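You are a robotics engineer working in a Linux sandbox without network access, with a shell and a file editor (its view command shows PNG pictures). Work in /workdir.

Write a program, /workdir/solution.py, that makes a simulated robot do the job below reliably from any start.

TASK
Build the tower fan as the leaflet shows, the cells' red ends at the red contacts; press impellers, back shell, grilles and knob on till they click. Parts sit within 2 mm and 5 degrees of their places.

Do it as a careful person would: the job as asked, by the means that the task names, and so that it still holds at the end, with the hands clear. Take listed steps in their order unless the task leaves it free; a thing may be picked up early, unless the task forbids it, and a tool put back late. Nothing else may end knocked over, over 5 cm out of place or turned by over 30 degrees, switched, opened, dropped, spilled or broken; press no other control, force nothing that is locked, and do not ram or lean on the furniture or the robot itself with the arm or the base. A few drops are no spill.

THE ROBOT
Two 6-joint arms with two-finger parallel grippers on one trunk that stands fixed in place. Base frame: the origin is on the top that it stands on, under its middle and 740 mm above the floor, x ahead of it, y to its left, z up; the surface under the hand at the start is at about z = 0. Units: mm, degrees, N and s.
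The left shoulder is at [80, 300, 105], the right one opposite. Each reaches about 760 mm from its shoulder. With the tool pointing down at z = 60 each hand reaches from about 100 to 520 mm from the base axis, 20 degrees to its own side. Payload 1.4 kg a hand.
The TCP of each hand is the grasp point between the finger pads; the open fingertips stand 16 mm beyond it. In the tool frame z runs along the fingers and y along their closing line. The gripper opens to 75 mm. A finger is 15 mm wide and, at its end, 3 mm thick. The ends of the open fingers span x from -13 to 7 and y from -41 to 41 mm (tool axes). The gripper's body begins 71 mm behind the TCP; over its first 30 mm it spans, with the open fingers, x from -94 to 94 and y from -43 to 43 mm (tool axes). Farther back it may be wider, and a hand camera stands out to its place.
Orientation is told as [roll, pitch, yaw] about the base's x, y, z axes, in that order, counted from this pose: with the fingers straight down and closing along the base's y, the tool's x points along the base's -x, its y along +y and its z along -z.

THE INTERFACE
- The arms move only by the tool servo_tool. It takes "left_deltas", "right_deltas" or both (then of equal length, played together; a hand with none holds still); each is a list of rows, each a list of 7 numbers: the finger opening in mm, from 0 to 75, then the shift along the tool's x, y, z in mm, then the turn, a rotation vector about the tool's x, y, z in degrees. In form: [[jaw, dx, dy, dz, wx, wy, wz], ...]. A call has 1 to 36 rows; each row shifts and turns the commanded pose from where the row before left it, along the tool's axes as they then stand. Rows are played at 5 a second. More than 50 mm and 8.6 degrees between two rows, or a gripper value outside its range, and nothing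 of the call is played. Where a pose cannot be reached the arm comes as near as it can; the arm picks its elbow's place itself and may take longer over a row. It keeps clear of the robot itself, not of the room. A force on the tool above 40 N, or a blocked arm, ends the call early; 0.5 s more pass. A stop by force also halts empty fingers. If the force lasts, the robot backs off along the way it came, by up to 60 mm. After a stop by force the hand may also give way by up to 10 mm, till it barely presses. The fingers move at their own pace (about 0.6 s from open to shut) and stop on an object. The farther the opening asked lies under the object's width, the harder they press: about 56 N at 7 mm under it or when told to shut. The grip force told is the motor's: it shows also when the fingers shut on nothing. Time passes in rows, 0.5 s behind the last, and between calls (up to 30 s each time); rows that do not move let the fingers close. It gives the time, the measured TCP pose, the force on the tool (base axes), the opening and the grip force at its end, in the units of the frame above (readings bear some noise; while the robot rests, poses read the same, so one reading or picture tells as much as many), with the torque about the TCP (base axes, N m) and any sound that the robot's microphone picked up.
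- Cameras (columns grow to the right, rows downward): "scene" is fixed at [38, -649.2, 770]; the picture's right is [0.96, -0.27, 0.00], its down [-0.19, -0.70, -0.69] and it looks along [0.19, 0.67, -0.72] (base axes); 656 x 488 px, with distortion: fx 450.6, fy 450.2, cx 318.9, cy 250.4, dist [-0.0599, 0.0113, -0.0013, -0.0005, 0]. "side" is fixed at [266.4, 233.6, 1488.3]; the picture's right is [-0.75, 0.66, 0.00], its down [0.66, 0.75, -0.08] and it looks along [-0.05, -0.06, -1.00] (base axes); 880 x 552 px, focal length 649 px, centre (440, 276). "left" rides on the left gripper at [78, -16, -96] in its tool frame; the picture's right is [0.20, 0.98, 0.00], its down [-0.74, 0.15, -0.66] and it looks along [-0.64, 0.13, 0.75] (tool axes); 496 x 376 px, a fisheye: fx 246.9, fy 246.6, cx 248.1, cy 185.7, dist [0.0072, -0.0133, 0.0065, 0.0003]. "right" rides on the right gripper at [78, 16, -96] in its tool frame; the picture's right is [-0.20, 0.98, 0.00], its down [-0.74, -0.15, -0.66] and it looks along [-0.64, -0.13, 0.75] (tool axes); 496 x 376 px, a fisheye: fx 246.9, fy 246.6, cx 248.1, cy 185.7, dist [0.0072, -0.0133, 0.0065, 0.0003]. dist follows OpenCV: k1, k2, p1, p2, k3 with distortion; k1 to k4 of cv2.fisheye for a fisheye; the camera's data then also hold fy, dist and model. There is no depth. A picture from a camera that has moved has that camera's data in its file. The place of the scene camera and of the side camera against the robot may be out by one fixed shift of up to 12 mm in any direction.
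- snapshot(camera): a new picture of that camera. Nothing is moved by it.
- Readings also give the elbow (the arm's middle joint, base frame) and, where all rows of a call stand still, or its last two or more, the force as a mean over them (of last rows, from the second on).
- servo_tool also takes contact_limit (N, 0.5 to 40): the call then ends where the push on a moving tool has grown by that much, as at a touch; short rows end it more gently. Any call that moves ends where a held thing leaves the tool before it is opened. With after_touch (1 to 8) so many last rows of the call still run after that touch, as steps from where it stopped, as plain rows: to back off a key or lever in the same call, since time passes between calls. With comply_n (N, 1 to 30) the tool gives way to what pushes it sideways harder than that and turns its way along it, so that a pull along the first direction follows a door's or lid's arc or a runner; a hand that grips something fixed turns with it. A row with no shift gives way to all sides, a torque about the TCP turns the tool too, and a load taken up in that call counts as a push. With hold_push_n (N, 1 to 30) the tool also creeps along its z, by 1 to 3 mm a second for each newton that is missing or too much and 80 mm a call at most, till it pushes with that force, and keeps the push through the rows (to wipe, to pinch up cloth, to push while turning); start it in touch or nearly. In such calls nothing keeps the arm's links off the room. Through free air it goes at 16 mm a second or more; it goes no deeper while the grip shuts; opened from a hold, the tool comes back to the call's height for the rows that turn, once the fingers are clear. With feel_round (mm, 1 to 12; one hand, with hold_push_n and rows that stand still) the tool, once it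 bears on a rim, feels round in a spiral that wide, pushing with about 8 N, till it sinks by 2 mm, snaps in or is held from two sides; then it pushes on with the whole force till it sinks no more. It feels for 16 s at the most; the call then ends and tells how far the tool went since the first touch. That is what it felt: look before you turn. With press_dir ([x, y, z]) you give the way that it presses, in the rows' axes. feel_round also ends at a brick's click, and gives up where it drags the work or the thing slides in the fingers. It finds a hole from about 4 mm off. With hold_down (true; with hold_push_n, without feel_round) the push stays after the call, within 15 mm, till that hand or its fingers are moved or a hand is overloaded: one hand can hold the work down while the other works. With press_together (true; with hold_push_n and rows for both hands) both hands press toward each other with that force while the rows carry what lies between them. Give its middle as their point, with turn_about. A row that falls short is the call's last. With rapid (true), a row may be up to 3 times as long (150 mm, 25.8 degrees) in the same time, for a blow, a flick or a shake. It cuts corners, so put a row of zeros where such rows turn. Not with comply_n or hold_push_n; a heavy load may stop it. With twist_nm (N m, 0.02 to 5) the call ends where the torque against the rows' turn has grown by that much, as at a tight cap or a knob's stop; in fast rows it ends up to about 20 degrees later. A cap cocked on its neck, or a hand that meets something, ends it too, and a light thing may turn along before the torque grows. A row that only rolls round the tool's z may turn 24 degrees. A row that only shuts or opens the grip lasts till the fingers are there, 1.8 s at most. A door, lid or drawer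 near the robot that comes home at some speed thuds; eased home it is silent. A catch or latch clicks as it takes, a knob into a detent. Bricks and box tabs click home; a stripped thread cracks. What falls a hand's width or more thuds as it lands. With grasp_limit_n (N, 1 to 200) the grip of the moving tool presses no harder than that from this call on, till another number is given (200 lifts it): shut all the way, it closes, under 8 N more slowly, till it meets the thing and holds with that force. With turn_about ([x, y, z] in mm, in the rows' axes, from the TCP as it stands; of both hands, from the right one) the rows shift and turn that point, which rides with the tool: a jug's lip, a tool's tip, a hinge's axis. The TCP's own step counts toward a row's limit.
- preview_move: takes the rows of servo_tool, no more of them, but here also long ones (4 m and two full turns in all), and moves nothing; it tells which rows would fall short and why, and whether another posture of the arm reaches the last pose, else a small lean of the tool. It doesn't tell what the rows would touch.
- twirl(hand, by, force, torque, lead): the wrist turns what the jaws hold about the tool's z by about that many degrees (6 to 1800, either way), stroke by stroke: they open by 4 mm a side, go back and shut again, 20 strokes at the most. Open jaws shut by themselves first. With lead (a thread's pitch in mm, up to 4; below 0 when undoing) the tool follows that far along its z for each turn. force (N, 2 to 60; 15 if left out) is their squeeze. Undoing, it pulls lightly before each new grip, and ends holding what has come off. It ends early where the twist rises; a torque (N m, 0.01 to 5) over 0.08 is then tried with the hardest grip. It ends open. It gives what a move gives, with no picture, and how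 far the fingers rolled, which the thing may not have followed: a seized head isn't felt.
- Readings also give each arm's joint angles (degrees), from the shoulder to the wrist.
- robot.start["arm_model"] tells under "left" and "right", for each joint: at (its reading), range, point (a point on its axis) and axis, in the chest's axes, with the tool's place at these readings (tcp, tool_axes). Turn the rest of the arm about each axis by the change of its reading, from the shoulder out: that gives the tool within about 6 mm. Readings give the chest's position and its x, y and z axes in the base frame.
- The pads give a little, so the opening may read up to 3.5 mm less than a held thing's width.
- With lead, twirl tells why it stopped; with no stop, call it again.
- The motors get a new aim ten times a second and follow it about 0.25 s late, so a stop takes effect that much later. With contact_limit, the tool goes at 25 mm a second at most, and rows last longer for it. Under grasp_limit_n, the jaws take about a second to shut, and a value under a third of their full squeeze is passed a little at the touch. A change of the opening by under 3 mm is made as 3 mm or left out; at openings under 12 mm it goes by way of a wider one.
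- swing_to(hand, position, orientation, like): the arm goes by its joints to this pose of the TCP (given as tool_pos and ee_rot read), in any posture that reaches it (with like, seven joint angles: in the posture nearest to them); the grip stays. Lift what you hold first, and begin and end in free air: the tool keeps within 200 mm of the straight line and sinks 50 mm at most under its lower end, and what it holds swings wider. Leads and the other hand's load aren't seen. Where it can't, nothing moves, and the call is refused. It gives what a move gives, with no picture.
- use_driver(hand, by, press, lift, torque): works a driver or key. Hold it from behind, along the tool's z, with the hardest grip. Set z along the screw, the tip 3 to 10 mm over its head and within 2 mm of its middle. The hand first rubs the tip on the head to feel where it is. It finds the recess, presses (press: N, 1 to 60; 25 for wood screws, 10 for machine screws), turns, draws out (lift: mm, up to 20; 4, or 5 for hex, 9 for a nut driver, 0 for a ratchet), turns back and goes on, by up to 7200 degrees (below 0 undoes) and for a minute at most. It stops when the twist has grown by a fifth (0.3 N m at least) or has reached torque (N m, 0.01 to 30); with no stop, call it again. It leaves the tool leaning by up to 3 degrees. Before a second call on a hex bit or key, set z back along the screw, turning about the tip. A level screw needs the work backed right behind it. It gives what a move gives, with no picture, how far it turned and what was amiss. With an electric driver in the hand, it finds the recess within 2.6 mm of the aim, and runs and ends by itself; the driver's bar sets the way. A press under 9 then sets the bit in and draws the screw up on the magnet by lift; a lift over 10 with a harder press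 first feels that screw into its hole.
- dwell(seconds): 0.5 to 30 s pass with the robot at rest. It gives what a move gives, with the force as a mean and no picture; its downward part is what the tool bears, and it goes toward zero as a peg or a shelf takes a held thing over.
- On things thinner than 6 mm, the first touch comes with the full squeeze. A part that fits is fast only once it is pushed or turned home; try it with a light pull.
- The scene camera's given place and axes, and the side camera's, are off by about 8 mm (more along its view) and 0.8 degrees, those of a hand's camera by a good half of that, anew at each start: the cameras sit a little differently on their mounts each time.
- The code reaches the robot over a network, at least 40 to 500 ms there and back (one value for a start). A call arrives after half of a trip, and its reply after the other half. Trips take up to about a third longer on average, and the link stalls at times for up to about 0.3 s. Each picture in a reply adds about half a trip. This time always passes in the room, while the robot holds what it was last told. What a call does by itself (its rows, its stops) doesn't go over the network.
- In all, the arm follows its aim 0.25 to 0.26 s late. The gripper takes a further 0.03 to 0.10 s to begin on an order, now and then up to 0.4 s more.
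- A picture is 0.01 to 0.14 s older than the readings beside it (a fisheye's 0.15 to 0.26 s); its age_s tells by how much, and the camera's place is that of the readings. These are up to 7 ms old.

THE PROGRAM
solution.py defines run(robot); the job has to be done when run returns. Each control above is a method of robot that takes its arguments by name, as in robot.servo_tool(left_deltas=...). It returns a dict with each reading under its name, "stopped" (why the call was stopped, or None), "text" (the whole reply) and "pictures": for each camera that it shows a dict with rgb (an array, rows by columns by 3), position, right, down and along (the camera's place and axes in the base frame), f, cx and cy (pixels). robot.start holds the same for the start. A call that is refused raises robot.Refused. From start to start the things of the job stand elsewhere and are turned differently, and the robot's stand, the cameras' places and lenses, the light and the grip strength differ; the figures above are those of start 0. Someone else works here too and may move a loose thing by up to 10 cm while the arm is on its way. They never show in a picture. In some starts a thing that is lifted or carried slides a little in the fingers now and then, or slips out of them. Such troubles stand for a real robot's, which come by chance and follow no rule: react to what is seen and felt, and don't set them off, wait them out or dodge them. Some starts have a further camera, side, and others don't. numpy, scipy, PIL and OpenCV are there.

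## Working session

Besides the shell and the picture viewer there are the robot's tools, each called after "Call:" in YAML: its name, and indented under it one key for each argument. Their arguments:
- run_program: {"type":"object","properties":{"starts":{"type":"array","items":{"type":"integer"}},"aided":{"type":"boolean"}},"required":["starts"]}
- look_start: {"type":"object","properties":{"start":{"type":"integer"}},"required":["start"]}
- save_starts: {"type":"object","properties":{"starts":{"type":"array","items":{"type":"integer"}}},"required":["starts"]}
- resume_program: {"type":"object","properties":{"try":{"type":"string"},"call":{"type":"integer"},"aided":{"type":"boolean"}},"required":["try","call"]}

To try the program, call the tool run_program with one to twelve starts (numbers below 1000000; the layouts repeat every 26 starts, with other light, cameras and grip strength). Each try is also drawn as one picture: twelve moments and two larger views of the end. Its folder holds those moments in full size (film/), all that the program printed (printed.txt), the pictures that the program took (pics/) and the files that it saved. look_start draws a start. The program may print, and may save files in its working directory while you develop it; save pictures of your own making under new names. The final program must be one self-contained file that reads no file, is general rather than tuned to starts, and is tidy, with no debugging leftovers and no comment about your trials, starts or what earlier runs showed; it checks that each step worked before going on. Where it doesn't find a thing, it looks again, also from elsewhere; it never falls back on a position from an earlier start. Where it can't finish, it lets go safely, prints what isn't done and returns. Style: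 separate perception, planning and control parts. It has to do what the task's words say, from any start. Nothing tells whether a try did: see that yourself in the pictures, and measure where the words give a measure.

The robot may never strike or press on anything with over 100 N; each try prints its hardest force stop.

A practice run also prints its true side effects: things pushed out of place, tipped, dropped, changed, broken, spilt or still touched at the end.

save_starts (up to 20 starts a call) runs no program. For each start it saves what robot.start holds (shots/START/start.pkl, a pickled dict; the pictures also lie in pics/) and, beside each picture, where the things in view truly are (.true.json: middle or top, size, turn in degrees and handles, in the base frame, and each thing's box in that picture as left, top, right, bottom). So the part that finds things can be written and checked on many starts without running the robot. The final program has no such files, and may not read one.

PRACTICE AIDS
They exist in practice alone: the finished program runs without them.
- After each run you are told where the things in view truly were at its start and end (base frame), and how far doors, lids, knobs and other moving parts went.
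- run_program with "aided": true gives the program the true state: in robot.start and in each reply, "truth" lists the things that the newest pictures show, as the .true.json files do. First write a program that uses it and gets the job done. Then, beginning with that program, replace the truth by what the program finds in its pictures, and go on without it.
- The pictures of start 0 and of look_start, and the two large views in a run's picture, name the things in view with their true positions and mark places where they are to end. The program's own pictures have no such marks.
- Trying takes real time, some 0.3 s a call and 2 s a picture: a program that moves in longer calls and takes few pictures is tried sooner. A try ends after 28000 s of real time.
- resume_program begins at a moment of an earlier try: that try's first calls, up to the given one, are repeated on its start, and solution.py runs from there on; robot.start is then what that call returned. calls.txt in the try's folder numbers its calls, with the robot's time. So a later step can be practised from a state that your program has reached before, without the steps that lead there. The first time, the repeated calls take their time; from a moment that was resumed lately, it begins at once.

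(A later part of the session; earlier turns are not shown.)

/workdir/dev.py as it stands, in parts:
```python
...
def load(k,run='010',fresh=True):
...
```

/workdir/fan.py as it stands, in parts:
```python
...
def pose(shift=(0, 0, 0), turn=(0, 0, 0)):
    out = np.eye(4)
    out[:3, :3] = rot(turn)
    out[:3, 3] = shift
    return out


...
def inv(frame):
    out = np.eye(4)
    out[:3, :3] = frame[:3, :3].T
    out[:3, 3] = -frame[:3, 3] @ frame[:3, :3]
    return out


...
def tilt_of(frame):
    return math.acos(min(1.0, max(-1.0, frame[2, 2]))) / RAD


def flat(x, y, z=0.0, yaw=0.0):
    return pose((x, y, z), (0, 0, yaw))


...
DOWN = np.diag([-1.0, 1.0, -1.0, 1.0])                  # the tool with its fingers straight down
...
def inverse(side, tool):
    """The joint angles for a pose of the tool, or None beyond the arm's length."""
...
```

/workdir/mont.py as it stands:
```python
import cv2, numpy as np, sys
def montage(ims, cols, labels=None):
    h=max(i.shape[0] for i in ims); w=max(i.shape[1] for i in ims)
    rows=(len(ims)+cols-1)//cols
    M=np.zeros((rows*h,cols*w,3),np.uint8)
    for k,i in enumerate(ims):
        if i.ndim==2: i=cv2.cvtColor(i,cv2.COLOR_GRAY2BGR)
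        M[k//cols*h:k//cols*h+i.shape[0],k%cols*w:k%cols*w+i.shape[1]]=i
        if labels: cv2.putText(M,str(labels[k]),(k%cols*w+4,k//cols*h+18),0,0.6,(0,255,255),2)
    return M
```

```bash
cd /workdir && cat src/k_plan.py src/f_rig.py; diff best_026.py best_030.py | grep -c '^[<>]'
```

```text
# ============================================================== planning: motions

def between(start, end, step=5.0):
    count = max(1, math.ceil(abs(end - start).max() / step))
    return [start + (end - start) * part / count for part in range(1, count + 1)]


def raised(tool, height):
    return pose((0, 0, height)) @ tool


def foot_of(rig):
    return ARM_BASE[:2] * (1, rig.side)


def leaning(rig, tool, lean):
    """The pose with the fingers leaning away from the arm's base."""
    away = tool[:2, 3] - foot_of(rig)
    out = tool.copy()
    out[:3, :3] = rot(np.array([away[1], -away[0], 0]) / norm(away) * lean) @ tool[:3, :3]
    return out


def reach(rig, tool, margin=3.0):
    """Link angles for a pose of the tool, or None if they come too near the joints' ends."""
    angles = rig.solve(tool)
    return angles if angles is not None and joint_margin(angles - rig.offset) >= margin else None


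def stance(rig, tool, margin=3.0):
    """Link angles that bring the TCP to its place, with the tool leaning outward no more than it must."""
    for lean in range(0, 66, 2):
        angles = reach(rig, leaning(rig, tool, lean), margin)
        if angles is not None:
            return angles
    return None


def straight(rig, start, end, step):
    """Link angles along a straight way between two poses of the tool."""
    twist = twist_of(inv(start) @ end)
    count = max(1, math.ceil(norm(twist[:3]) / step))
    path = [stance(rig, moved(start, twist * part / count), 1.5) for part in range(1, count + 1)]
    if any(angles is None for angles in path):
        raise Trouble('a straight move is out of reach')
    return path


def lifted(rig, angles, height):
    """The angles with the shoulder turned back till the TCP is at least so high."""
    angles = angles.copy()
    for _ in range(3):
        tool = rig.tool(angles)
        if tool[2, 3] > height - 1:
            break
        angles[1] -= (height - tool[2, 3]) / max(norm(tool[:2, 3] - foot_of(rig)) - SHOULDER, 150) / RAD
    return angles


def balls(points, radius):
    """Rows (x, y, z, radius)."""
    points = np.array(points, float)
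    return np.hstack([points, np.broadcast_to(radius, len(points))[:, None]])


def carried(frame, rows):
    return balls(apply(frame, rows[:, :3]), rows[:, 3])


MAST = balls(np.linspace((0, 0, 80), (-164, 0, 547), 16), 27)


@functools.lru_cache(64)
def hand_balls(side, jaw):
    """Balls that fill a hand, in the tool's frame; without the fingers if jaw is None."""
    rows = [balls([(x, y, z) for x in (-96, -46, 4) for y in (-42, 0, 42) for z in (-71, -125)], 0),
            balls([(85, -17 * side, -106), (-44, 0, -140)], (19, 33))]
    if jaw is not None:
        front = np.array([[5, 2, 17], [7, 4.3, 0], [7, 6.5, -14], [7, 15, -35], [7, 24, -58]])
        back = np.array([[-8, 1, 16], [-22, 2, 0], [-40, 5, -14], [-70, 14, -34], [-96, 22, -50]])
        corners = np.vstack([front, back, (front + back) / 2, back[3:] * (1, 0, 1)])
        rows += [balls(finger(corners, jaw, way), 0) for way in (-1, 1)]
    return np.vstack(rows)


def load_balls(kind, held):
    """Points round the underside of a held part, in the tool's frame."""
    rims = np.vstack([ring(radius, 0, 1.05 * radius, ANY, x, y)[:, :3] for x, y, radius, _ in kind.bodies])
    return balls(apply(held, rims), 0)


def link_balls(side, q):
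    """Balls that fill the upper arm, those that fill the rest up to the wrist, and the tool's pose."""
    (_, shoulder, elbow, knuckle, wrist, _), axes, tool = chain(side, q)
    crest = elbow + 0.24 * (knuckle - elbow) @ rot(76 * axes[1])
    upper = balls(np.linspace(shoulder, elbow, 6), (53, 45, 45, 45, 45, 50))
    rest = balls([*np.linspace(crest, knuckle, 5), wrist, wrist + 62 * side * axes[4]], (42, 36, 36, 36, 42, 35, 40))
    return upper, rest, tool


def gap_to_posts(rows, posts):
    aside = norm(rows[:, None, :2] - posts[:, :2]) - posts[:, 2]
    return (corner_distance(aside, rows[:, 2:3] - posts[:, 3]) - rows[:, 3:]).min(initial=99)


def gap_to_balls(rows, others):
    return (norm(rows[:, None, :3] - others[:, :3]) - rows[:, 3:] - others[:, 3]).min()


FOLDED = np.array([-12.0, 112, 80])                     # shoulder, elbow and wrist with the hand drawn in
TRAVEL_HEIGHT = 58.0                                    # over the tallest loose part


def parking(world, side):
    """Joint readings with the arm folded, and swung outward as far as there is room, and the balls that fill it."""
    for swing in range(-60, 1, 10):
        q = np.array([swing, *FOLDED, 90, 0])
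        *links, tool = link_balls(side, q)
        rows = np.vstack([*links, carried(tool, hand_balls(side, 75))])
        if (world.headroom(rows[:, :3]) - rows[:, 3]).min() > 40:
            break
    return q, rows


class Space:
    """The room that an arm has while the other one is parked."""

    def __init__(self, world, rig, without=None):
        self.world, self.rig = world, rig
        self.posts = world.posts(without)
        self.robot = np.vstack([MAST, parking(world, -rig.side)[1]])

    def from_robot(self, rows, upper, rest):
        return min(gap_to_balls(rows, upper), gap_to_posts(rows, FIXTURES),
                   gap_to_balls(np.vstack([rows, rest]), self.robot))

    def room(self, angles, hand):
        """How far the arm stays from anything, with the balls hand in its tool's frame; below 0 if it is inside.

        The robot keeps clear of itself by its readings, so its own parts have to be clear by those as well.
        """
        rig = self.rig
        *links, tool = link_balls(rig.side, angles - rig.offset)
        as_read = self.from_robot(carried(tool, hand), *links)
        *links, tool = link_balls(rig.side, angles)
        own = min(as_read, self.from_robot(carried(tool, hand), *links))
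        rows = np.vstack([carried(rig.base @ tool @ rig.fingers, hand), carried(rig.base, np.vstack(links)[2:])])
        near = self.posts[norm(self.posts[:, :2] - tool[:2, 3]) < 230]
        to_walls = (self.world.headroom(rows[:, :3]) - rows[:, 3]).min()
        return min(own - 3, gap_to_posts(rows[rows[:, 2] < 110], near), to_walls - 6)


def routes(space, start, goal, hand, step):
    """Paths of link angles, a step apart, from start to goal. They keep the arm and the balls hand clear."""
    def room(path):
        return min(space.room(angles, hand) for angles in path)

    def drawn_in(angles, share):
        return np.concatenate([angles[:1], angles[1:4] + share * (FOLDED - angles[1:4]), angles[4:]])

    enough, tight = min(16, room([start]) - 1, room([goal]) - 1), []
    for share, extra in itertools.product((0, 0.4, 0.8, 1), (0, 25, 50, 80)):
        height = TRAVEL_HEIGHT + hand[:, 2].max() + extra
        corners = [lifted(space.rig, drawn_in(angles, share), height) for angles in (start, goal)]
        path = [lifted(space.rig, angles, height) for angles in between(*corners, step)]
        path = between(start, corners[0], step) + path + between(corners[1], goal, 0.75 * step)
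        least = room(path)
        if least >= enough:
            yield path
        elif least > min(0, enough - 10):
            tight.append((least, path))
    yield from (path for _, path in sorted(tight, key=lambda found: -found[0])[:2])


def shell_views(world, rig):
    """Link angles for a few close views of the front shell, from different sides."""
    along = np.clip(apply(inv(world.shell), (*foot_of(rig), 0))[0], -100, 100)
    for spin, shift, height in ((70, 60, 115), (20, 0, 100), (-40, 60, 105), (-85, 0, 100)):
        away = apply(world.shell, (along + shift * rig.side, 0, 0))[:2] - foot_of(rig)
        place = foot_of(rig) + away * min(1, 440 / norm(away))
        yield stance(rig, flat(*place, height, bearing(away) + spin * rig.side) @ DOWN)


def best_view(world, rigs):
    """The rig and link angles for the view that shows most of what is in doubt, of those with a roomy route."""
    places, views = MAP[::2, ::2], []
    weak = sum(norm(MAP - part.pose[:3, 3]) < 50 for part in world.loose if part.merit < 0.45)
    doubt = (world.doubt * (1 + 10 * weak))[::2, ::2] * (world.inside(places) > 10)
    doubt *= norm(places[..., None, :2] - FIXTURES[:, :2]).min(2) > 55
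    for rig in rigs:
        space, picture = Space(world, rig), next(view.picture for view in reversed(world.views) if view.rig is rig)
        for heading, away, spin in itertools.product(range(-120, 121, 20), range(200, 501, 100), range(-100, 101, 50)):
            angles = stance(rig, flat(*foot_of(rig), 125, heading) @ flat(away, 0, 0, spin) @ DOWN, 6)
            if angles is not None and space.room(angles, hand_balls(rig.side, 0)) > 25:
                tool = rig.tool(angles)
                gain = (doubt * in_view(picture, tool @ rig.mount, places)).sum() * (world.blame(rig, tool) < 0.5)
                views.append((gain, rig, angles))
    for _, rig, angles in sorted(views, key=lambda view: -view[0]):
        space, hand = Space(world, rig), hand_balls(rig.side, 0)
        path = next(routes(space, rig.angles(parking(world, rig.side)[0], 0), angles, hand, 10), [])
        if min((space.room(step, hand) for step in path), default=0) > 15:
            return rig, angles
    raise Impasse('no arm has room to look round')


# ======================================================= perception: self-calibration

class Rig:
    """Turns an arm's readings into true poses of its tool and camera.

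    Its unknowns are, six each: the joints' offsets, their play, and small errors in the poses of the arm's base,
    of the fingers on the wrist, and of the camera on the tool.
    """
    EXPECTED = np.array([0, 0.7, 0, 0, 0, 0] + [0.15, 0.05, 0.02, 0.06, 0.12, 0.09] + [0, 0, -2, 0, -0.9, 0]
                        + [1, 0.4, -2.9, 0, 0, 0] + [0] * 6)
    SPREAD = np.array([1, 1, 1, 3, 3, 3] + [0.03] * 6 + [15, 15, 6, 0.3, 0.3, 0.2]
                      + [1, 1, 1.5, 0.3, 0.3, 0.1] + [4] * 6)

    def __init__(self, side, home):
        """The readings of the TCP's place are nearly true at the joint angles home."""
        self.side = side
        self.values = self.EXPECTED.copy()
        self.seen_mount = flat(78, -16 * side, -96, 90 - 11.6 * side) @ pose(turn=(-41, 0, 0))
        self.adjust(0)
        at_home = adjoint(inv(forward(side, home)))[:3] @ self.camera_slope(home, np.zeros(6))
        at_home[:, 24:] = 0
        self.prior = np.diag(1 / self.SPREAD ** 2) + at_home.T @ at_home / 1.5 ** 2

    def learn_mount(self, pictures):
        self.seen_mount, self.prior[24:, 24:] = fit_mount(pictures, self.seen_mount)
        self.adjust(0)

    def adjust(self, change):
        self.values = self.values + change
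        self.offset, self.play = self.values[:6], self.values[6:12]
        foot = pose(ARM_BASE * (1, self.side, 1))
        self.base = moved(foot, self.values[12:18]) @ inv(foot)
        self.fingers = moved(np.eye(4), self.values[18:24])
        self.mount = moved(self.seen_mount, self.values[24:])

    def angles(self, q, way):
        """The links' angles, for readings q and the way (-1 to 1) that each joint last turned."""
        return q + self.offset - self.play * way

    def tool(self, angles):
        return self.base @ forward(self.side, angles) @ self.fingers

    def solve(self, tool):
        return inverse(self.side, inv(self.base) @ tool @ inv(self.fingers))

    def camera(self, q, way):
        return self.tool(self.angles(q, way)) @ self.mount

    def camera_slope(self, q, way):
        """The camera's twist, in the base frame, for a unit of each unknown."""
        angles = self.angles(q, way)
        joints, tool = jacobian(self.side, angles, np.zeros(3)), self.tool(angles)
        return np.hstack([joints, -joints * way, adjoint(pose(ARM_BASE * (1, self.side, 1))), adjoint(tool),
                          adjoint(tool @ self.mount)])


def calibrate(rigs, places, sightings, rounds):
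    """Adjusts the rigs, and the level poses of the things in places, to the sightings (view, thing, fit)."""
    size = len(Rig.SPREAD)
    first = {rig: size * n for n, rig in enumerate(rigs)}
    first.update({thing: size * len(rigs) + 3 * n for n, thing in enumerate(places)})
    total = size * len(rigs) + 3 * len(places)
    floor = np.diag(np.square([0.25] * 3 + [0.12] * 3))
    for count in range(rounds):
        information, pull = np.eye(total) * 1e-3, np.zeros(total)
        for rig in rigs:
            own = slice(first[rig], first[rig] + size)
            information[own, own] = rig.prior
            pull[own] = rig.prior @ (Rig.EXPECTED - rig.values)
        slopes = {view: (view.camera, view.rig.camera_slope(view.q, view.way)) for view in {s[0] for s in sightings}}
        for view, thing, fit in sightings:
            camera, slope = slopes[view]
            seen = camera @ fit.seen_at
            miss = twist_of(inv(seen) @ places[thing])
            slope = np.hstack([adjoint(inv(seen)) @ slope, -np.eye(6)[:, [0, 1, 5]]])
            weight = np.linalg.solve(np.eye(6) + fit.information @ floor, fit.information)
            weight /= 1 + miss @ weight @ miss / (12 * 8.0 ** max(0, rounds - count - 2))
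            own = np.r_[first[view.rig]:first[view.rig] + size, first[thing]:first[thing] + 3]
            information[np.ix_(own, own)] += slope.T @ weight @ slope
            pull[own] += slope.T @ weight @ miss
        change = np.linalg.solve(information, pull)
        for rig in rigs:
            rig.adjust(change[first[rig]:first[rig] + size])
        for thing in places:
            x, y, yaw = change[first[thing]:first[thing] + 3]
            places[thing] = places[thing] @ flat(x, y, 0, yaw)


class View:
    """A picture, with the readings of the arm that took it."""

    def __init__(self, picture, rig, q, way):
        self.picture, self.rig, self.q, self.way = picture, rig, q, way

    @property
    def camera(self):
        return self.rig.camera(self.q, self.way)


120
```

```bash
cd /workdir && export OMP_NUM_THREADS=1 && cat > pv.py <<'E'
import sys,glob,cv2,json,numpy as np
from mont import montage
from fan import *
def tool_of(x):
    j=json.load(open(x[:-4]+'.json')); side=1 if 'left' in x else -1
    C=np.eye(4); C[:3,:3]=np.array([j['right'],j['down'],j['along']]).T; C[:3,3]=j['position']
    return C@inv(flat(78,-16*side,-96,90-11.6*side)@pose(turn=(-41,0,0))),side
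if __name__=='__main__':
    d=sys.argv[1]; a,b=map(int,sys.argv[2:4]); s=float(sys.argv[4]); A=[];L=[]
    f=sorted((f for f in glob.glob(d+'/pics/*.png') if '/000_' not in f),key=lambda f:int(f.split('/')[-1].split('_')[0]))
    for x in f:
        n=int(x.split('/')[-1].split('_')[0])
        if a<=n<=b:
            T,side=tool_of(x); q=inverse(side,T); print(n,T[:3,3].round(),'tilt %.0f'%tilt_of(T@DOWN),None if q is None else q.round(1))
            A.append(cv2.resize(cv2.imread(x),None,fx=s,fy=s,interpolation=cv2.INTER_AREA)); L.append(str(n))
    cv2.imwrite('v/c.png',montage(A,int(1450/(496*s)),L))
E
python3 pv.py runs/031_start218 545 900 0.48; cat src/b_kin.py; cat ex.py sol_dev.py
```

```text
547 [264. 283.  88.] tilt 4 [ -8.2 -17.3 127.7  66.1  89.1  80.2]
551 [545. 536.  82.] tilt 27 [-22.7  49.4  46.   58.1  96.7 -14.9]
557 [528. 481. 140.] tilt 14 [-26.6  43.5  42.8  80.1  88.7  91.7]
562 [596. 456.  79.] tilt 40 [-22.6  45.9  57.   42.5  68.5   0.9]
565 [596. 462.  48.] tilt 40 [-23.2  46.9  62.5  36.1  68.    0.3]
592 [597. 459.  84.] tilt 47 [-22.9  37.9  73.6  25.2  68.6   3.6]
595 [600. 458.  47.] tilt 47 [-22.7  40.3  77.9  18.8  69.1   4. ]
622 [600. 457.  83.] tilt 40 [-22.5  46.6  55.2  43.1  68.4   0.8]
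625 [595. 459.  40.] tilt 40 [-23.   47.   63.8  35.1  68.1   0.7]
652 [599. 459.  83.] tilt 40 [-22.8  46.9  54.6  43.7  68.    0.5]
655 [597. 459.  51.] tilt 40 [-22.8  46.   63.6  35.2  68.6   1.4]
677 [599. 459.  86.] tilt 47 [-22.6  37.8  73.4  24.9  69.9   4.7]
680 [600. 459.  48.] tilt 47 [-22.7  39.9  78.4  18.2  69.4   4.4]
708 [601. 455.  81.] tilt 40 [-22.4  47.2  54.5  43.6  68.1   0.7]
711 [599. 460.  50.] tilt 41 [-23.   46.4  63.1  35.1  68.1   0.6]
737 [601. 459.  84.] tilt 47 [-22.9  38.9  71.6  26.3  68.4   3. ]
740 [599. 460.  50.] tilt 47 [-22.9  39.8  78.2  18.6  69.    3.6]
766 [599. 455.  80.] tilt 40 [-22.5  46.2  56.6  42.3  68.2   0.7]
769 [598. 460.  46.] tilt 40 [-23.   47.   63.   35.1  68.    0.6]
796 [597. 461.  86.] tilt 48 [-23.   37.3  74.2  24.4  69.4   4.2]
803 [528. 483. 130.] tilt 22 [-25.4  42.1  47.1  68.7  88.3  43.3]
807 [604. 458.  90.] tilt 39 [-22.5  52.3  42.6  52.7  67.6  -1.7]
813 [599. 460.  86.] tilt 48 [-22.9  37.9  73.3  24.9  68.9   3.9]
816 [598. 460.  49.] tilt 47 [-23.   40.1  77.9  19.   68.4   3.2]
844 [600. 461.  80.] tilt 41 [-23.   47.2  55.   43.1  67.8   0.1]
847 [600. 458.  50.] tilt 41 [-22.7  46.7  62.5  35.5  68.4   1.2]
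868 [601. 458.  85.] tilt 47 [-22.4  38.2  73.   24.9  69.8   4.5]
871 [596. 459.  48.] tilt 47 [-23.   39.4  79.2  18.3  68.8   3.4]
# ===================================================================== kinematics

DOWN = np.diag([-1.0, 1.0, -1.0, 1.0])                  # the tool with its fingers straight down
ARM_BASE = np.array([60.0, 300.0, 105.0])               # of the left arm; the right one is its mirror image
SHOULDER, UPPER_ARM, FOREARM, FOREARM_BEND, WRIST = 20.0, 264.0, 252.24, 103.76, 74.0
TCP_FROM_WRIST = np.array([44.0, 0.0, 166.3])
JOINT_LOW = np.array([-148.0, -88, 36, -88, 2, -118])   # the elbow is kept from stretching out
JOINT_HIGH = np.array([173.0, 118, 175, 88, 178, 118])


def chain(side, q):
    """A point on each joint's axis, the axes, and the tool's pose."""
    swing = rot((0, 0, -side * q[0]))
    ahead, across, up = swing.T
    lean, rise = q[1] * RAD, (FOREARM_BEND - q[1] - q[2]) * RAD
    base = ARM_BASE * (1, side, 1)
    shoulder = base + SHOULDER * ahead
    elbow = shoulder + UPPER_ARM * (math.sin(lean) * ahead + math.cos(lean) * up)
    knuckle = elbow + FOREARM * (math.cos(rise) * ahead + math.sin(rise) * up)
    pitched = swing @ rot((0, q[1] + q[2] + q[3] - 180, 0))
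    wrist = knuckle - WRIST * pitched[:, 2]
    tool = np.eye(4)
    tool[:3, :3] = pitched @ rot((side * (q[4] - 90), 0, 0)) @ rot((0, 0, side * q[5])) @ DOWN[:3, :3]
    tool[:3, 3] = wrist + tool[:3, :3] @ TCP_FROM_WRIST
    points = np.array([base, shoulder, elbow, knuckle, wrist, wrist])
    axes = np.array([-side * up, across, across, across, side * pitched[:, 0], -side * tool[:3, 2]])
    return points, axes, tool


def forward(side, q):
    return chain(side, q)[2]


def jacobian(side, q, at):
    """Shift of the point `at` and turn of the tool, in base axes, for a degree of each joint."""
    points, axes, _ = chain(side, q)
    return np.vstack([np.cross(axes, at - points).T * RAD, axes.T])


def inverse(side, tool):
    """The joint angles for a pose of the tool, or None beyond the arm's length."""
    wrist = tool[:3, 3] - tool[:3, :3] @ TCP_FROM_WRIST - ARM_BASE * (1, side, 1)
    heading = math.atan2(wrist[1], wrist[0]) / RAD
    m = rot((0, 0, -heading)) @ tool[:3, :3] @ DOWN[:3, :3]
    pitch, roll, spin = math.atan2(m[0, 2], m[2, 2]), -math.asin(m[1, 2]), math.atan2(m[1, 0], m[1, 1])
    out = math.hypot(wrist[0], wrist[1]) - SHOULDER + WRIST * math.sin(pitch)
    up = wrist[2] + WRIST * math.cos(pitch)
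    span = math.hypot(out, up)
    if not 30 < span < UPPER_ARM + FOREARM - 6:
        return None
    lean = math.atan2(out, up) - math.acos((UPPER_ARM ** 2 + span ** 2 - FOREARM ** 2) / (2 * UPPER_ARM * span))
    rise = math.atan2(up - UPPER_ARM * math.cos(lean), out - UPPER_ARM * math.sin(lean))
    return np.array([-side * heading, lean / RAD, FOREARM_BEND - (lean + rise) / RAD,
                     180 - FOREARM_BEND + (pitch + rise) / RAD, 90 + side * roll / RAD, side * spin / RAD])


def joint_margin(q):
    return -99.0 if q is None else min((q - JOINT_LOW).min(), (JOINT_HIGH - q).min())


def read_tool(reply, hand):
    roll, pitch, yaw = reply[hand + '_ee_rot']
    return flat(*reply[hand + '_tool_pos'], yaw) @ pose(turn=(0, pitch, 0)) @ pose(turn=(roll, 0, 0)) @ DOWN


def read_joints(reply, hand):
    """The joint readings, made finer by the reading of the tool's pose."""
    q = np.delete(np.array(reply[hand + '_joint angles'], float), 2)
    told, model = read_tool(reply, hand), forward(SIDES[hand], q)
    weight = np.repeat([10.0, 25.0], 3)
    miss = np.concatenate([told[:3, 3] - model[:3, 3], rotvec(told @ inv(model))]) * weight
    slope = jacobian(SIDES[hand], q, model[:3, 3]) * weight[:, None]
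    return q + np.linalg.solve(slope.T @ slope + np.eye(6) * 800, slope.T @ miss)


# dev: logging wrappers
from dev import *
import fan,os,io,traceback
cv2.setNumThreads(0)
LIMIT=[3000]; LOG=[]; CALLS=[]; TAG=['']; ROB=[None]
class Spy:
    def __init__(s,robot): s.r=robot; s.start=robot.start; s.Refused=robot.Refused; s.n=0; s.last=robot.start; s.truth=robot.start.get('truth',[]); ROB[0]=s
    def __getattr__(s,name):
        f=getattr(s.r,name)
        def g(**k):
            if s.last.get('t',0)>s.start.get('t',0)+LIMIT[0]: raise SystemError('cutoff')
            try: r=f(**k)
            except s.Refused as e: note('  REFUSED',name,str(e)[:200]); raise
            s.n+=1
            if name=='preview_move':
                if any('fall short' in q for q in r): note('  PREVIEW',s.n,TAG[0],r['text'][:260].replace('\n',' '))
                return r
            if 't' in r and name!='preview_move': s.last=r
            if r.get('truth'): s.truth=r['truth']
            if r.get('stopped') or any('reach' in q for q in r): note('  STOP',s.n,name,{a:b for a,b in r.items() if a=='t' or not(a.startswith(('left_','right_','chest')) or a in('pictures','truth','text'))})
            if r.get('heard'): note('    heard',r['heard'],s.n)
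            CALLS.append(dict(n=s.n,name=name,tag=TAG[0],rows=len(k.get('left_deltas') or k.get('right_deltas') or []),reply={a:b for a,b in r.items() if a not in('pictures','truth','text')})); return r
        return g
def snapshot(self):
    s=self.robot.snapshot(camera=self.hand); data=s['pictures'][self.hand]
    v=View(Picture(data,self.width),self.rig,self.q,self.way)
    LOG.append(dict(h=self.hand,tag=TAG[0],pic={k:x for k,x in data.items() if k!='rgb'},jaw=self.width,q=self.q,way=self.way,truth=self.robot.truth,t=self.reply['t'],n=self.robot.n,load=self.load and (self.load.part.kind.name,self.load.gripped.copy(),self.load.held.copy()))); return v
Arm.snapshot=snapshot
_send=Arm.send
def send(self,aims,jaw=None,**k):
    try: _send(self,aims,jaw,**k)
    finally: CALLS[-1].update(h=self.hand,aim=aims[-1],q=self.q,way=self.way,bias=self.bias.copy(),tool=self.tool)
Arm.send=send
F=[None]
def fmt(x):
    if isinstance(x,(float,np.floating)): return '%.2f'%x
    if isinstance(x,np.ndarray): return '['+' '.join('%.1f'%v for v in x.ravel())+']'
    return x
def note(*a):
    if F[0] is None: F[0]=open('notes.txt','w')
    print(*map(fmt,a),file=F[0],flush=True)
fan.print=lambda *a: note('PRINT',*a)
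def save(B,**k): pickle.dump(dict(log=LOG,calls=CALLS,rigs={a.hand:a.rig for a in B.arms},shell=B.world.shell,built=[(p.kind.name,p.pose) for p in B.world.built],**k),open('log.pkl','wb'))
def truth_near(kind,p):
    c=[t for t in ROB[0].truth if kind.name in t['name']]
    return min(c,key=lambda t:norm(np.array(t['centre'][:2])-p[:2])) if c else None
def tfmt(t,T): return t and f"{fmt(apply(inv(T),t['centre']))} z{t['foot_top_z']} tilt {t['tilt']} yaw {t['yaw']}"
class Pk(pickle.Pickler):
    def persistent_id(s,o):
        if isinstance(o,Spy): return 'robot'
        if isinstance(o,Kind): return o.name
class Up(pickle.Unpickler):
    def persistent_load(s,i): return s.robot if i=='robot' else {k.name:k for k in KIT}[i]
def checkpoint(B):
    robot=ROB[0]; B.arms[0].relax(); V=B.world.views; B.world.views=[[v for v in V if v.rig is r][-1] for r in B.rigs]
    with open('ck_%d_%.2f.pkl'%(robot.n,robot.last['t']),'wb') as f: Pk(f).dump((B.__dict__,robot.n,robot.last['left_tool_pos'],robot.last['right_tool_pos']))
    B.world.views=V
def restore(B):
    robot=ROB[0]
    if robot.start.get('t',1)==0: return False
    for f in sorted(glob.glob('/workdir/runs/*/ck_*_%.2f.pkl'%robot.start['t']),reverse=True):
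        u=Up(open(f,'rb')); u.robot=robot; d,n,p,p2=u.load()
        if norm(np.subtract(p,robot.start['left_tool_pos']))+norm(np.subtract(p2,robot.start['right_tool_pos']))<1: B.__dict__.update(d); robot.n=n; note('restored',f); return True
    raise Exception('no checkpoint %s'%robot.start['t'])
def wrap_(cls,name,after=None,before=None):
    f=getattr(cls,name)
    def g(self,*a,**k):
        n=ROB[0].n; old=TAG[0]; TAG[0]=name
        try:
            pre=before and before(self,*a,**k); r=f(self,*a,**k)
        finally: TAG[0]=old
        if after: after(self,r,ROB[0].n-n,pre,*a,**k)
        return r
    setattr(cls,name,g)
def force(arm): return np.array(arm.reply[arm.hand+'_ft_force'])
_survey=Workplace.survey
def survey(B):
    if not restore(B):
        _survey(B); W=B.world
        note('SURVEY',ROB[0].last['t'],twist_of(W.shell),'n',ROB[0].n,{k.name:len(W.of_kind(k))-n for k,n in KIT.items() if len(W.of_kind(k))!=n},'cpu %.0f'%time.process_time())
Workplace.survey=survey
_plan=fan.plan_next
def plan_(W,rigs,kind):
    p=_plan(W,rigs,kind)
    if p: note(kind.name.upper(),'LR'[p.take.rig.side<0],p.part.pose[:3,3],'->','seat' if p.seated else 'table',p.frame[:2,3],'yaw',p.take.yaw,p.put.yaw,'lean',p.take.lean,'roll',p.take.roll,p.take.shift if any(p.take.shift) else '','ease %.0f'%p.ease,'ck',ROB[0].n,'t %.0f'%ROB[0].last['t'])
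    return p
fan.plan_next=plan_
STOPAT=[None]
def _adv(B,k):
    if STOPAT[0] and k.name in STOPAT[0]: raise SystemError('cutoff')
    checkpoint(B)
wrap_(Builder,'advance',before=_adv)
wrap_(Workplace,'search',lambda B,r,n,p,k: n and note('SEARCH',k.name,n,'calls'))
wrap_(Builder,'aim_at',lambda B,r,n,p,v,part,g,pl,d: note('  seen',r[0][:3,3],'truth',tfmt(truth_near(part.kind,r[0][:3,3]),levelled(r[0],0))))
wrap_(Arm,'lower',lambda a,r,n,p,T,s: note('  lower',n,(a.tool-T)[:3,3],force(a)))
wrap_(Arm,'settle',lambda a,r,n,p,T: note('  settle',n,twist_of(inv(T)@a.tool)))
wrap_(Arm,'trim',lambda a,r,n,p,h,f,sp,s: note('   trim',n,p,a.miss(h,f,sp)),lambda a,h,f,sp,s: a.miss(h,f,sp))
wrap_(Arm,'press',lambda a,r,n,p,f: note('   press',f,'dz',(a.tool@a.load.held)[2,3]-p,force(a)),lambda a,f:(a.tool@a.load.held)[2,3])
LAST={}
def keep(name):
    f=getattr(fan,name)
    def g(*a,**k): LAST[name]=f(*a,**k); return LAST[name]
    setattr(fan,name,g)
for nm in('fit_outline','fit_held','fit_assembly'): keep(nm)
wrap_(Builder,'sight_load',lambda B,r,n,p,a,v: note('   load',ROB[0].n,'w',a.width,LAST['fit_held'].support,LAST['fit_held'].shown,twist_of(inv(a.load.gripped)@a.load.held)))
wrap_(Builder,'sight_assembly',lambda B,r,n,p,a,v: note('   asm',LAST['fit_assembly'].support,LAST['fit_assembly'].matched,twist_of(inv(B.world.shell)@v.camera@LAST['fit_assembly'].seen_at),'' if r else 'UNSEEN'))
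wrap_(Builder,'sink',lambda B,r,n,p,a,T,*x: note('  sink',n,'h',r,p,twist_of(inv(T@a.load.held)@a.tool@a.load.held),force(a)),lambda B,a,T,*x: ((a.tool-T)@a.load.held)[2,3])
for nm in('press_home','take','put_down','insert','line_up','hover','check_seated','recover','let_go'): wrap_(Builder,nm)
_sits=fan.sits
def sits_(view,shell,part,built):
    r=_sits(view,shell,part,built); f=LAST['fit_outline']
    note('  DONE' if r else '  ASKEW',f.support,f.shown,twist_of(inv(shell@part.pose)@view.camera@f.seen_at),tfmt(truth_near(part.kind,(shell@part.pose)[:3,3]),BB[0].world.shell@part.pose)); return r
fan.sits=sits_
_init=Builder.__init__; BB=[None]
def init(B,robot): _init(B,robot); BB[0]=B
Builder.__init__=init
wrap_(Workplace,'look_further',lambda B,r,n,p,*a: note('  further',n,[k.name for k in KIT if B.world.lacks(k)]))
_clear=Builder.clear
def clear(B,arm):
    try: _clear(B,arm)
    except Trouble as t: note('PRINT clear:',str(t)); raise
Builder.clear=clear
wrap_(Arm,'grips',lambda a,r,n,p,w: r or note('PRINT no grip',w,[c['reply'].get(a.hand+'_grip_width') for c in CALLS[-3:]]))
def dev_run(robot):
    try: fan.run(Spy(robot))
    except Exception: note(traceback.format_exc()); print('crash')
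    finally: note('END t',ROB[0].last['t'],'calls',ROB[0].n,'pics',len(LOG),'cpu %.0f'%time.process_time()); save(BB[0])
# practice only: lets go of parts on the way, to try the recovery
DROP={}; DONE_=set(); RNG=[None]
_follow=Arm.follow
def follow(a,path,*x,**k):
    if DROP and a.load and TAG[0]=='insert' and len(path)>5 and not x[2:] and len(x)==2 and (a.load.part.kind,len(BB[0].world.built)) not in DONE_:
        kind=a.load.part.kind; DONE_.add((kind,len(BB[0].world.built)))
        if RNG[0] is None: RNG[0]=np.random.default_rng(int(abs(ROB[0].start['left_tool_pos'][2]*1e3+ROB[0].start['right_tool_pos'][0]*77)))
        if RNG[0].random()<DROP.get(kind.name,0):
            rows=a.rows_to(a.aims_for(path))[:33]; cut=1+int(RNG[0].random()**1.5*.75*len(rows)); rows=rows[:cut+3]
            for r in rows[cut:]: r[0]=min(75,a.width+14)
            before=ROB[0].truth
            a.reply=a.robot.servo_tool(**{a.hand+'_deltas':rows+[[min(75,a.width+14)]+[0]*6]})
            a.reply=a.robot.servo_tool(**{a.hand+'_deltas':[[0]*7]*4}); a.aim=read_tool(a.reply,a.hand); a.aim_here()
            a.robot.snapshot(camera='scene'); tr=ROB[0].truth
            known=[p.pose[:3,3] for p in BB[0].world.of_kind(kind)]+[(BB[0].world.shell@p.pose)[:3,3] for p in BB[0].world.built if p.kind is kind]
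            note('PRINT DROP',kind.name,'row',cut,'tcp',a.tool[:3,3],'w',a.width,[(t['centre'],t['tilt']) for t in tr if kind.name in t['name'] and all(norm(np.subtract(t['centre'],p)[:2])>12 for p in known)])
            raise Trouble('dropped')
    _follow(a,path,*x,**k)
Arm.follow=follow
import sys
sys.path.insert(0,"/workdir")
from ex import dev_run as run
```

View /workdir/v/c.png

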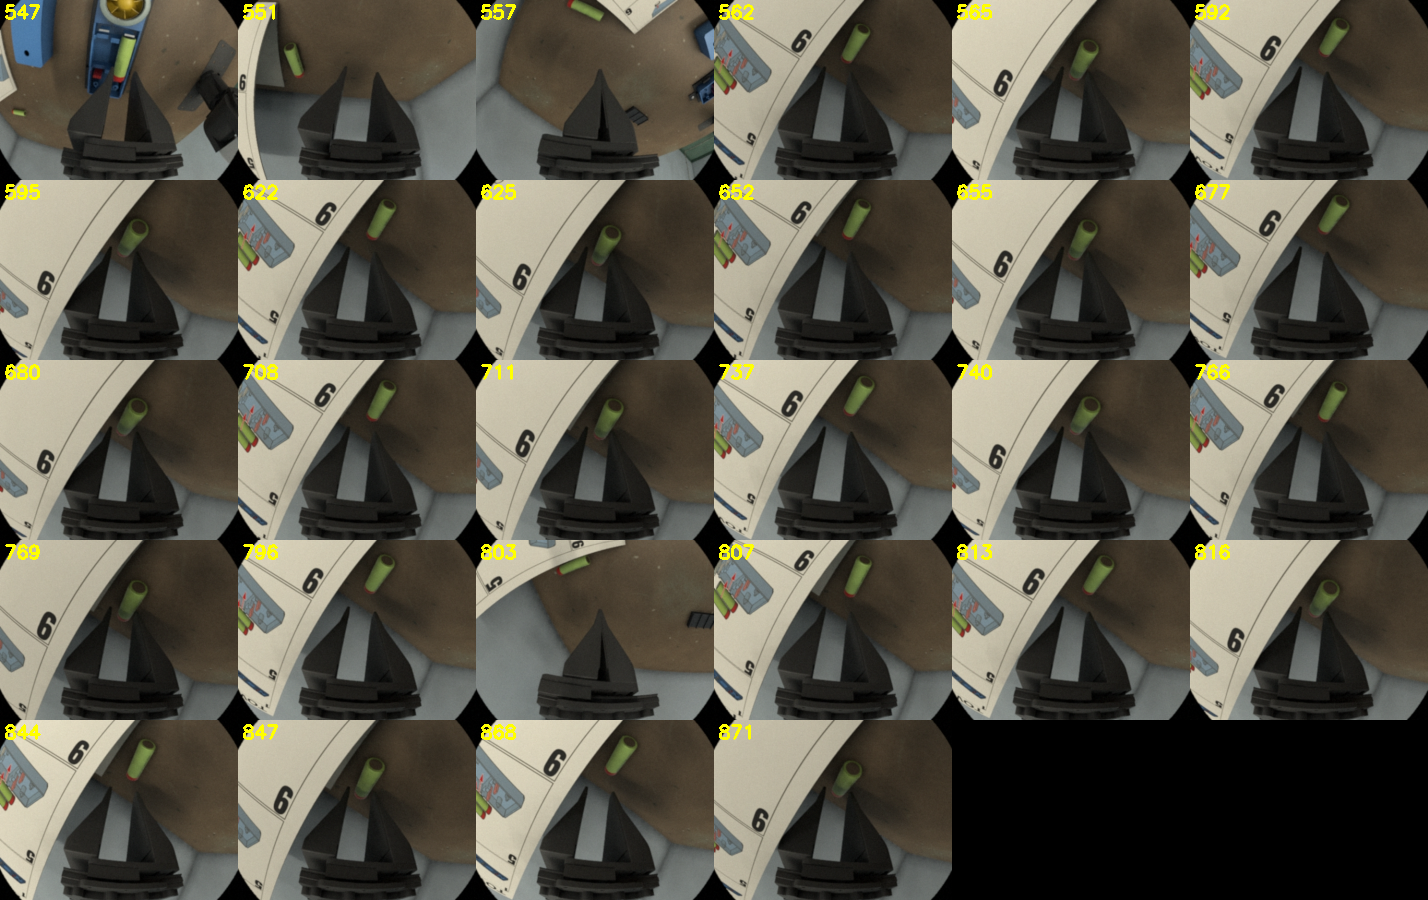

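```bash
cd /workdir && export OMP_NUM_THREADS=1 && cat > pw.py <<'E'
from pv import *
A=[];L=[]
for d in ('runs/030_start189','runs/031_start214','runs/031_start232'):
    f=sorted((f for f in glob.glob(d+'/pics/*.png') if '/000_' not in f),key=lambda f:int(f.split('/')[-1].split('_')[0]))
    N=[int(x.split('/')[-1].split('_')[0]) for x in f]; TT=[tool_of(x) for x in f]
    for i in range(1,len(f)-1):
        T,side=TT[i]; P=TT[i-1][0]
        if N[i]-N[i-1]<=4 and 22<P[2,3]-T[2,3]<50 and T[2,3]<62 and N[i+1]-N[i]>12:
            print(d,N[i],N[i+1]-N[i],T[:3,3].round(),'tilt %.0f'%tilt_of(T@DOWN),inverse(side,T).round(1))
            if N[i+1]-N[i]>17: A.append(cv2.resize(cv2.imread(f[i]),None,fx=.7,fy=.7,interpolation=cv2.INTER_AREA)); L.append(d[-3:]+' '+str(N[i]))
cv2.imwrite('v/c.png',montage(A,4,L))
E
python3 pw.py; sed -n 535,570p runs/031_start218/calls.txt | tr '\n' ';'; grep -h "  lower" runs/02[3579]_start*/notes.txt | awk '{print $2}' | sort -n | uniq -c; grep -h "does not get down\|come down on" runs/02*/notes.txt runs/02*/printed.txt | sort | uniq -c
```

```text
runs/030_start189 600 26 [581.  72.  43.] tilt 24 [ 17.8  47.1  63.4  46.4  84.5 104.1]
runs/030_start189 955 26 [ 631. -469.   24.] tilt 34 [-16.3  59.6  42.1  44.9  89.5  -4. ]
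runs/031_start214 736 24 [558.  91.  37.] tilt 18 [19.9 50.  54.4 58.6 95.8 81.8]
runs/031_start214 763 13 [452. 122.  38.] tilt 6 [22.9 44.2 62.5 71.2 95.2 38. ]
runs/031_start214 825 25 [560.  90.  33.] tilt 18 [ 24.6  49.7  55.7  59.   80.9 -93.8]
runs/031_start214 853 25 [562.  93.  34.] tilt 18 [14.5 56.5 45.7 63.7 78.7 76.9]
runs/031_start232 181 30 [157. 256.  48.] tilt 28 [ 10.7   3.2 131.3  72.8  83.    6.6]
runs/031_start232 214 28 [157. 255.  48.] tilt 28 [ 10.9   3.3 131.2  72.9  82.7   6.3]
535 722.5 s servo_tool;536 723.7 s servo_tool;537 725.1 s servo_tool;538 725.2 s preview_move;539 726.6 s servo_tool;540 727.7 s servo_tool;541 727.8 s preview_move;542 730.0 s servo_tool;543 745.2 s swing_to;544 745.4 s preview_move;545 747.8 s servo_tool;546 747.8 s snapshot;547 748.3 s preview_move;548 749.7 s servo_tool;549 749.7 s snapshot;550 750.0 s preview_move;551 751.5 s servo_tool;552 752.7 s servo_tool;553 752.8 s preview_move;554 754.2 s servo_tool;555 755.4 s servo_tool;556 756.5 s servo_tool;557 757.9 s servo_tool;558 758.0 s preview_move;559 759.6 s servo_tool;560 760.9 s servo_tool;561 761.0 s preview_move;562 762.6 s servo_tool;563 764.0 s servo_tool;564 764.0 s preview_move;565 765.4 s servo_tool;566 766.8 s servo_tool;567 766.9 s preview_move;568 768.2 s servo_tool;569 769.4 s servo_tool;570 769.5 s preview_move;    649 2
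      7 4
     13 5
      5 6
      3 7
      7 8
      1 10
      2 11
      2 12
      1 14
      1 19
     12 PRINT Trying again: the left hand does not get down to its place.
      1 PRINT Trying again: the left hand has come down on something.
      1 PRINT Trying again: the right hand does not get down to its place.
      1 PRINT Trying again: the right hand has come down on something.
      1 RESULT setup cell the left hand does not get down to its place
```

View /workdir/v/c.png

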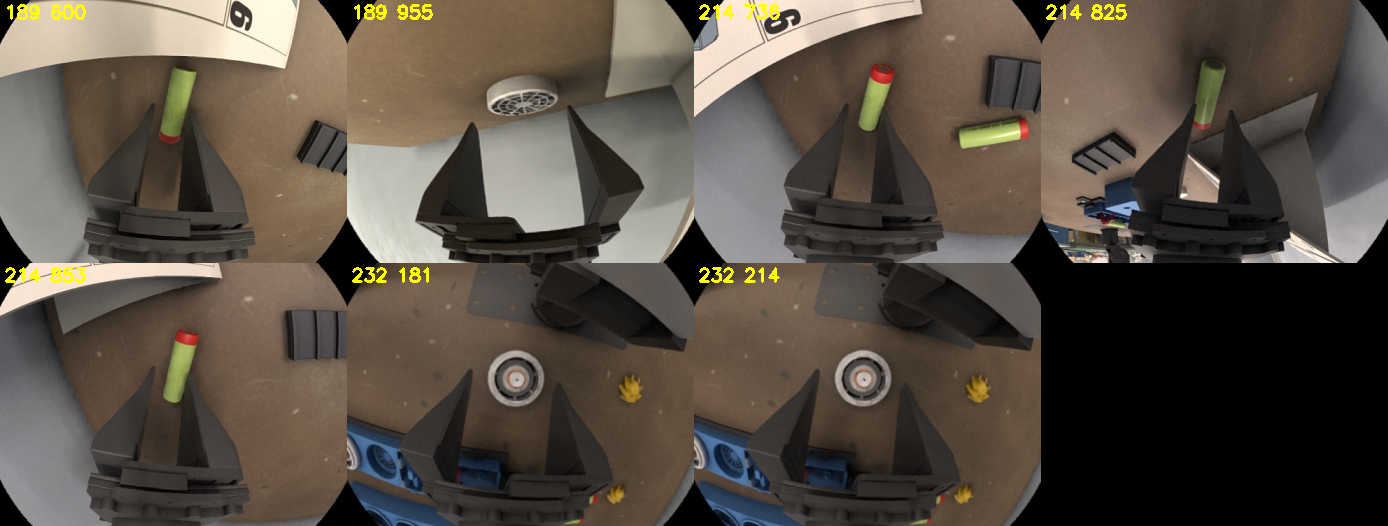

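```bash
cd /workdir && export OMP_NUM_THREADS=1 && grep -c "does not get down\|come down on" runs/02*/notes.txt | grep -v ':0'; cat low.py; cat dev.py | head -40
```

```text
runs/023_start33/notes.txt:1
runs/023_start42/notes.txt:10
runs/025_start53/notes.txt:1
runs/025_start59/notes.txt:2
runs/027_start154/notes.txt:1
runs/029_start179/notes.txt:1
from dev import *
run,k,a,b=sys.argv[1],sys.argv[2],int(sys.argv[3]),int(sys.argv[4])
D=ldp(f'runs/{run}_start{k}/log.pkl')
for c in D['calls']:
    if a<=c['n']<=b and 'aim' in c and (len(sys.argv)<6 or c['tag'] in sys.argv[5].split(',')):
        print(c['n'],c['tag'][:6],c['rows'],'q',c['q'].round(1),'a-q',(c['aim']-c['q']).round(1),'p',c['tool'][:3,3].round(1),'F',c['reply'][c['h']+'_ft_force'])
from fan import *; import lib,pickle,glob,time,sys
from mont import montage
np.set_printoptions(precision=2,suppress=True,linewidth=170)
KS=[0,1,3,5,6,9,11,14,16,18,21,23]
ldp=lib.ldp
def NOM(h): s=SIDES[h]; return flat(78,-16*s,-96,90-11.6*s)@pose(turn=(-41,0,0))
def show(P,items=(),s=2,box=None,gain=1.3,mask=None):
    im=np.clip(P.rgb[:,:,::-1]*gain,0,255).astype(np.uint8)
    if mask is not None: im[mask>0,1]//=2
    x0,y0,x1,y1=box if box is not None else (0,0,496,376)
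    im=cv2.warpAffine(im,np.array([[s,0,(.5-x0)*s-.5],[0,s,(.5-y0)*s-.5]],float),(int((x1-x0)*s),int((y1-y0)*s)),flags=cv2.INTER_CUBIC)
    for it in items:
        T,O=it[:2]; col=it[2] if len(it)>2 else (0,0,255)
        if callable(O): e=inv(T)[:3,3]; O=O(e,max(1,norm(e)/120))
        for u in (P.project(apply(T,O[:,:3]))+.5-(x0,y0))*s-.5:
            if abs(u).max()<3000: cv2.circle(im,(int(u[0]*16),int(u[1]*16)),6 if s>2 else 1,col,-1,cv2.LINE_AA,4)
    return im
def crop(P,T,items,r=45,s=4,c=(0,0,10),**k):
    u=P.project(apply(T,c)); return show(P,items,s,(u[0]-r,u[1]-r,u[0]+r,u[1]+r),**k)
def out(ims,cols,lab=None,f='a'): cv2.imwrite(f'/workdir/v/{f}.png',montage(ims,cols,lab))
def scan(k,run='009'):
    D=ldp(f'runs/{run}_start{k}/scan.pkl'); rigs={h:Rig(SIDES[h],np.array([.5,25,75,81,89.3,.7])) for h in SIDES}; V=[]; way={}
    for d in D:
        h=d['h']; way[h]=np.where(abs(d['dir'])>1.5,np.sign(d['dir']),way.get(h,0))
        V.append(View(Picture(d['pic'],d['r'][h+'_grip_width']),rigs[h],read_joints(d['r'],h),way[h]))
    for r in rigs.values():
        Ps=[v.picture for v in V if v.rig is r]; r.learn_mount([Ps[i] for i in (0,3,7,7)])
        for P in Ps: hide_hand(P,r.mount)
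    return rigs,V[:12],D[0]['r']['truth']
def picfiles(k,run): return sorted((f for f in glob.glob(f'runs/{run}_start{k}/pics/*.png') if '/000_' not in f and 'scene' not in f),key=lambda f:int(f.split('/')[-1].split('_')[0]))
def load(k,run='010',fresh=True):
    D=ldp(f'runs/{run}_start{k}/log.pkl'); rigs={h:Rig(SIDES[h],np.array([.5,25,75,81,89.3,.7])) for h in SIDES} if fresh else D['rigs']; V=[]
    fs=picfiles(k,run)[-len(D['log']):]
    for l in D['log']:
        if 'rgb' not in l['pic']: l['pic']['rgb']=cv2.imread(fs[len(V)])[:,:,::-1]
        v=View(Picture(l['pic'],l['jaw']),rigs[l['h']],l['q'],l['way']); v.tag=l['tag']; v.truth=l.get('truth'); v.h=l['h']; v.t=l['t']; v.n=l.get('n'); v.load=l.get('load'); V.append(v)
    for h,r in rigs.items():
        if fresh: r.learn_mount([v.picture for v in V if v.h==h][:5])
    for v in V: hide_hand(v.picture,v.rig.mount)
    return rigs,V,D
```

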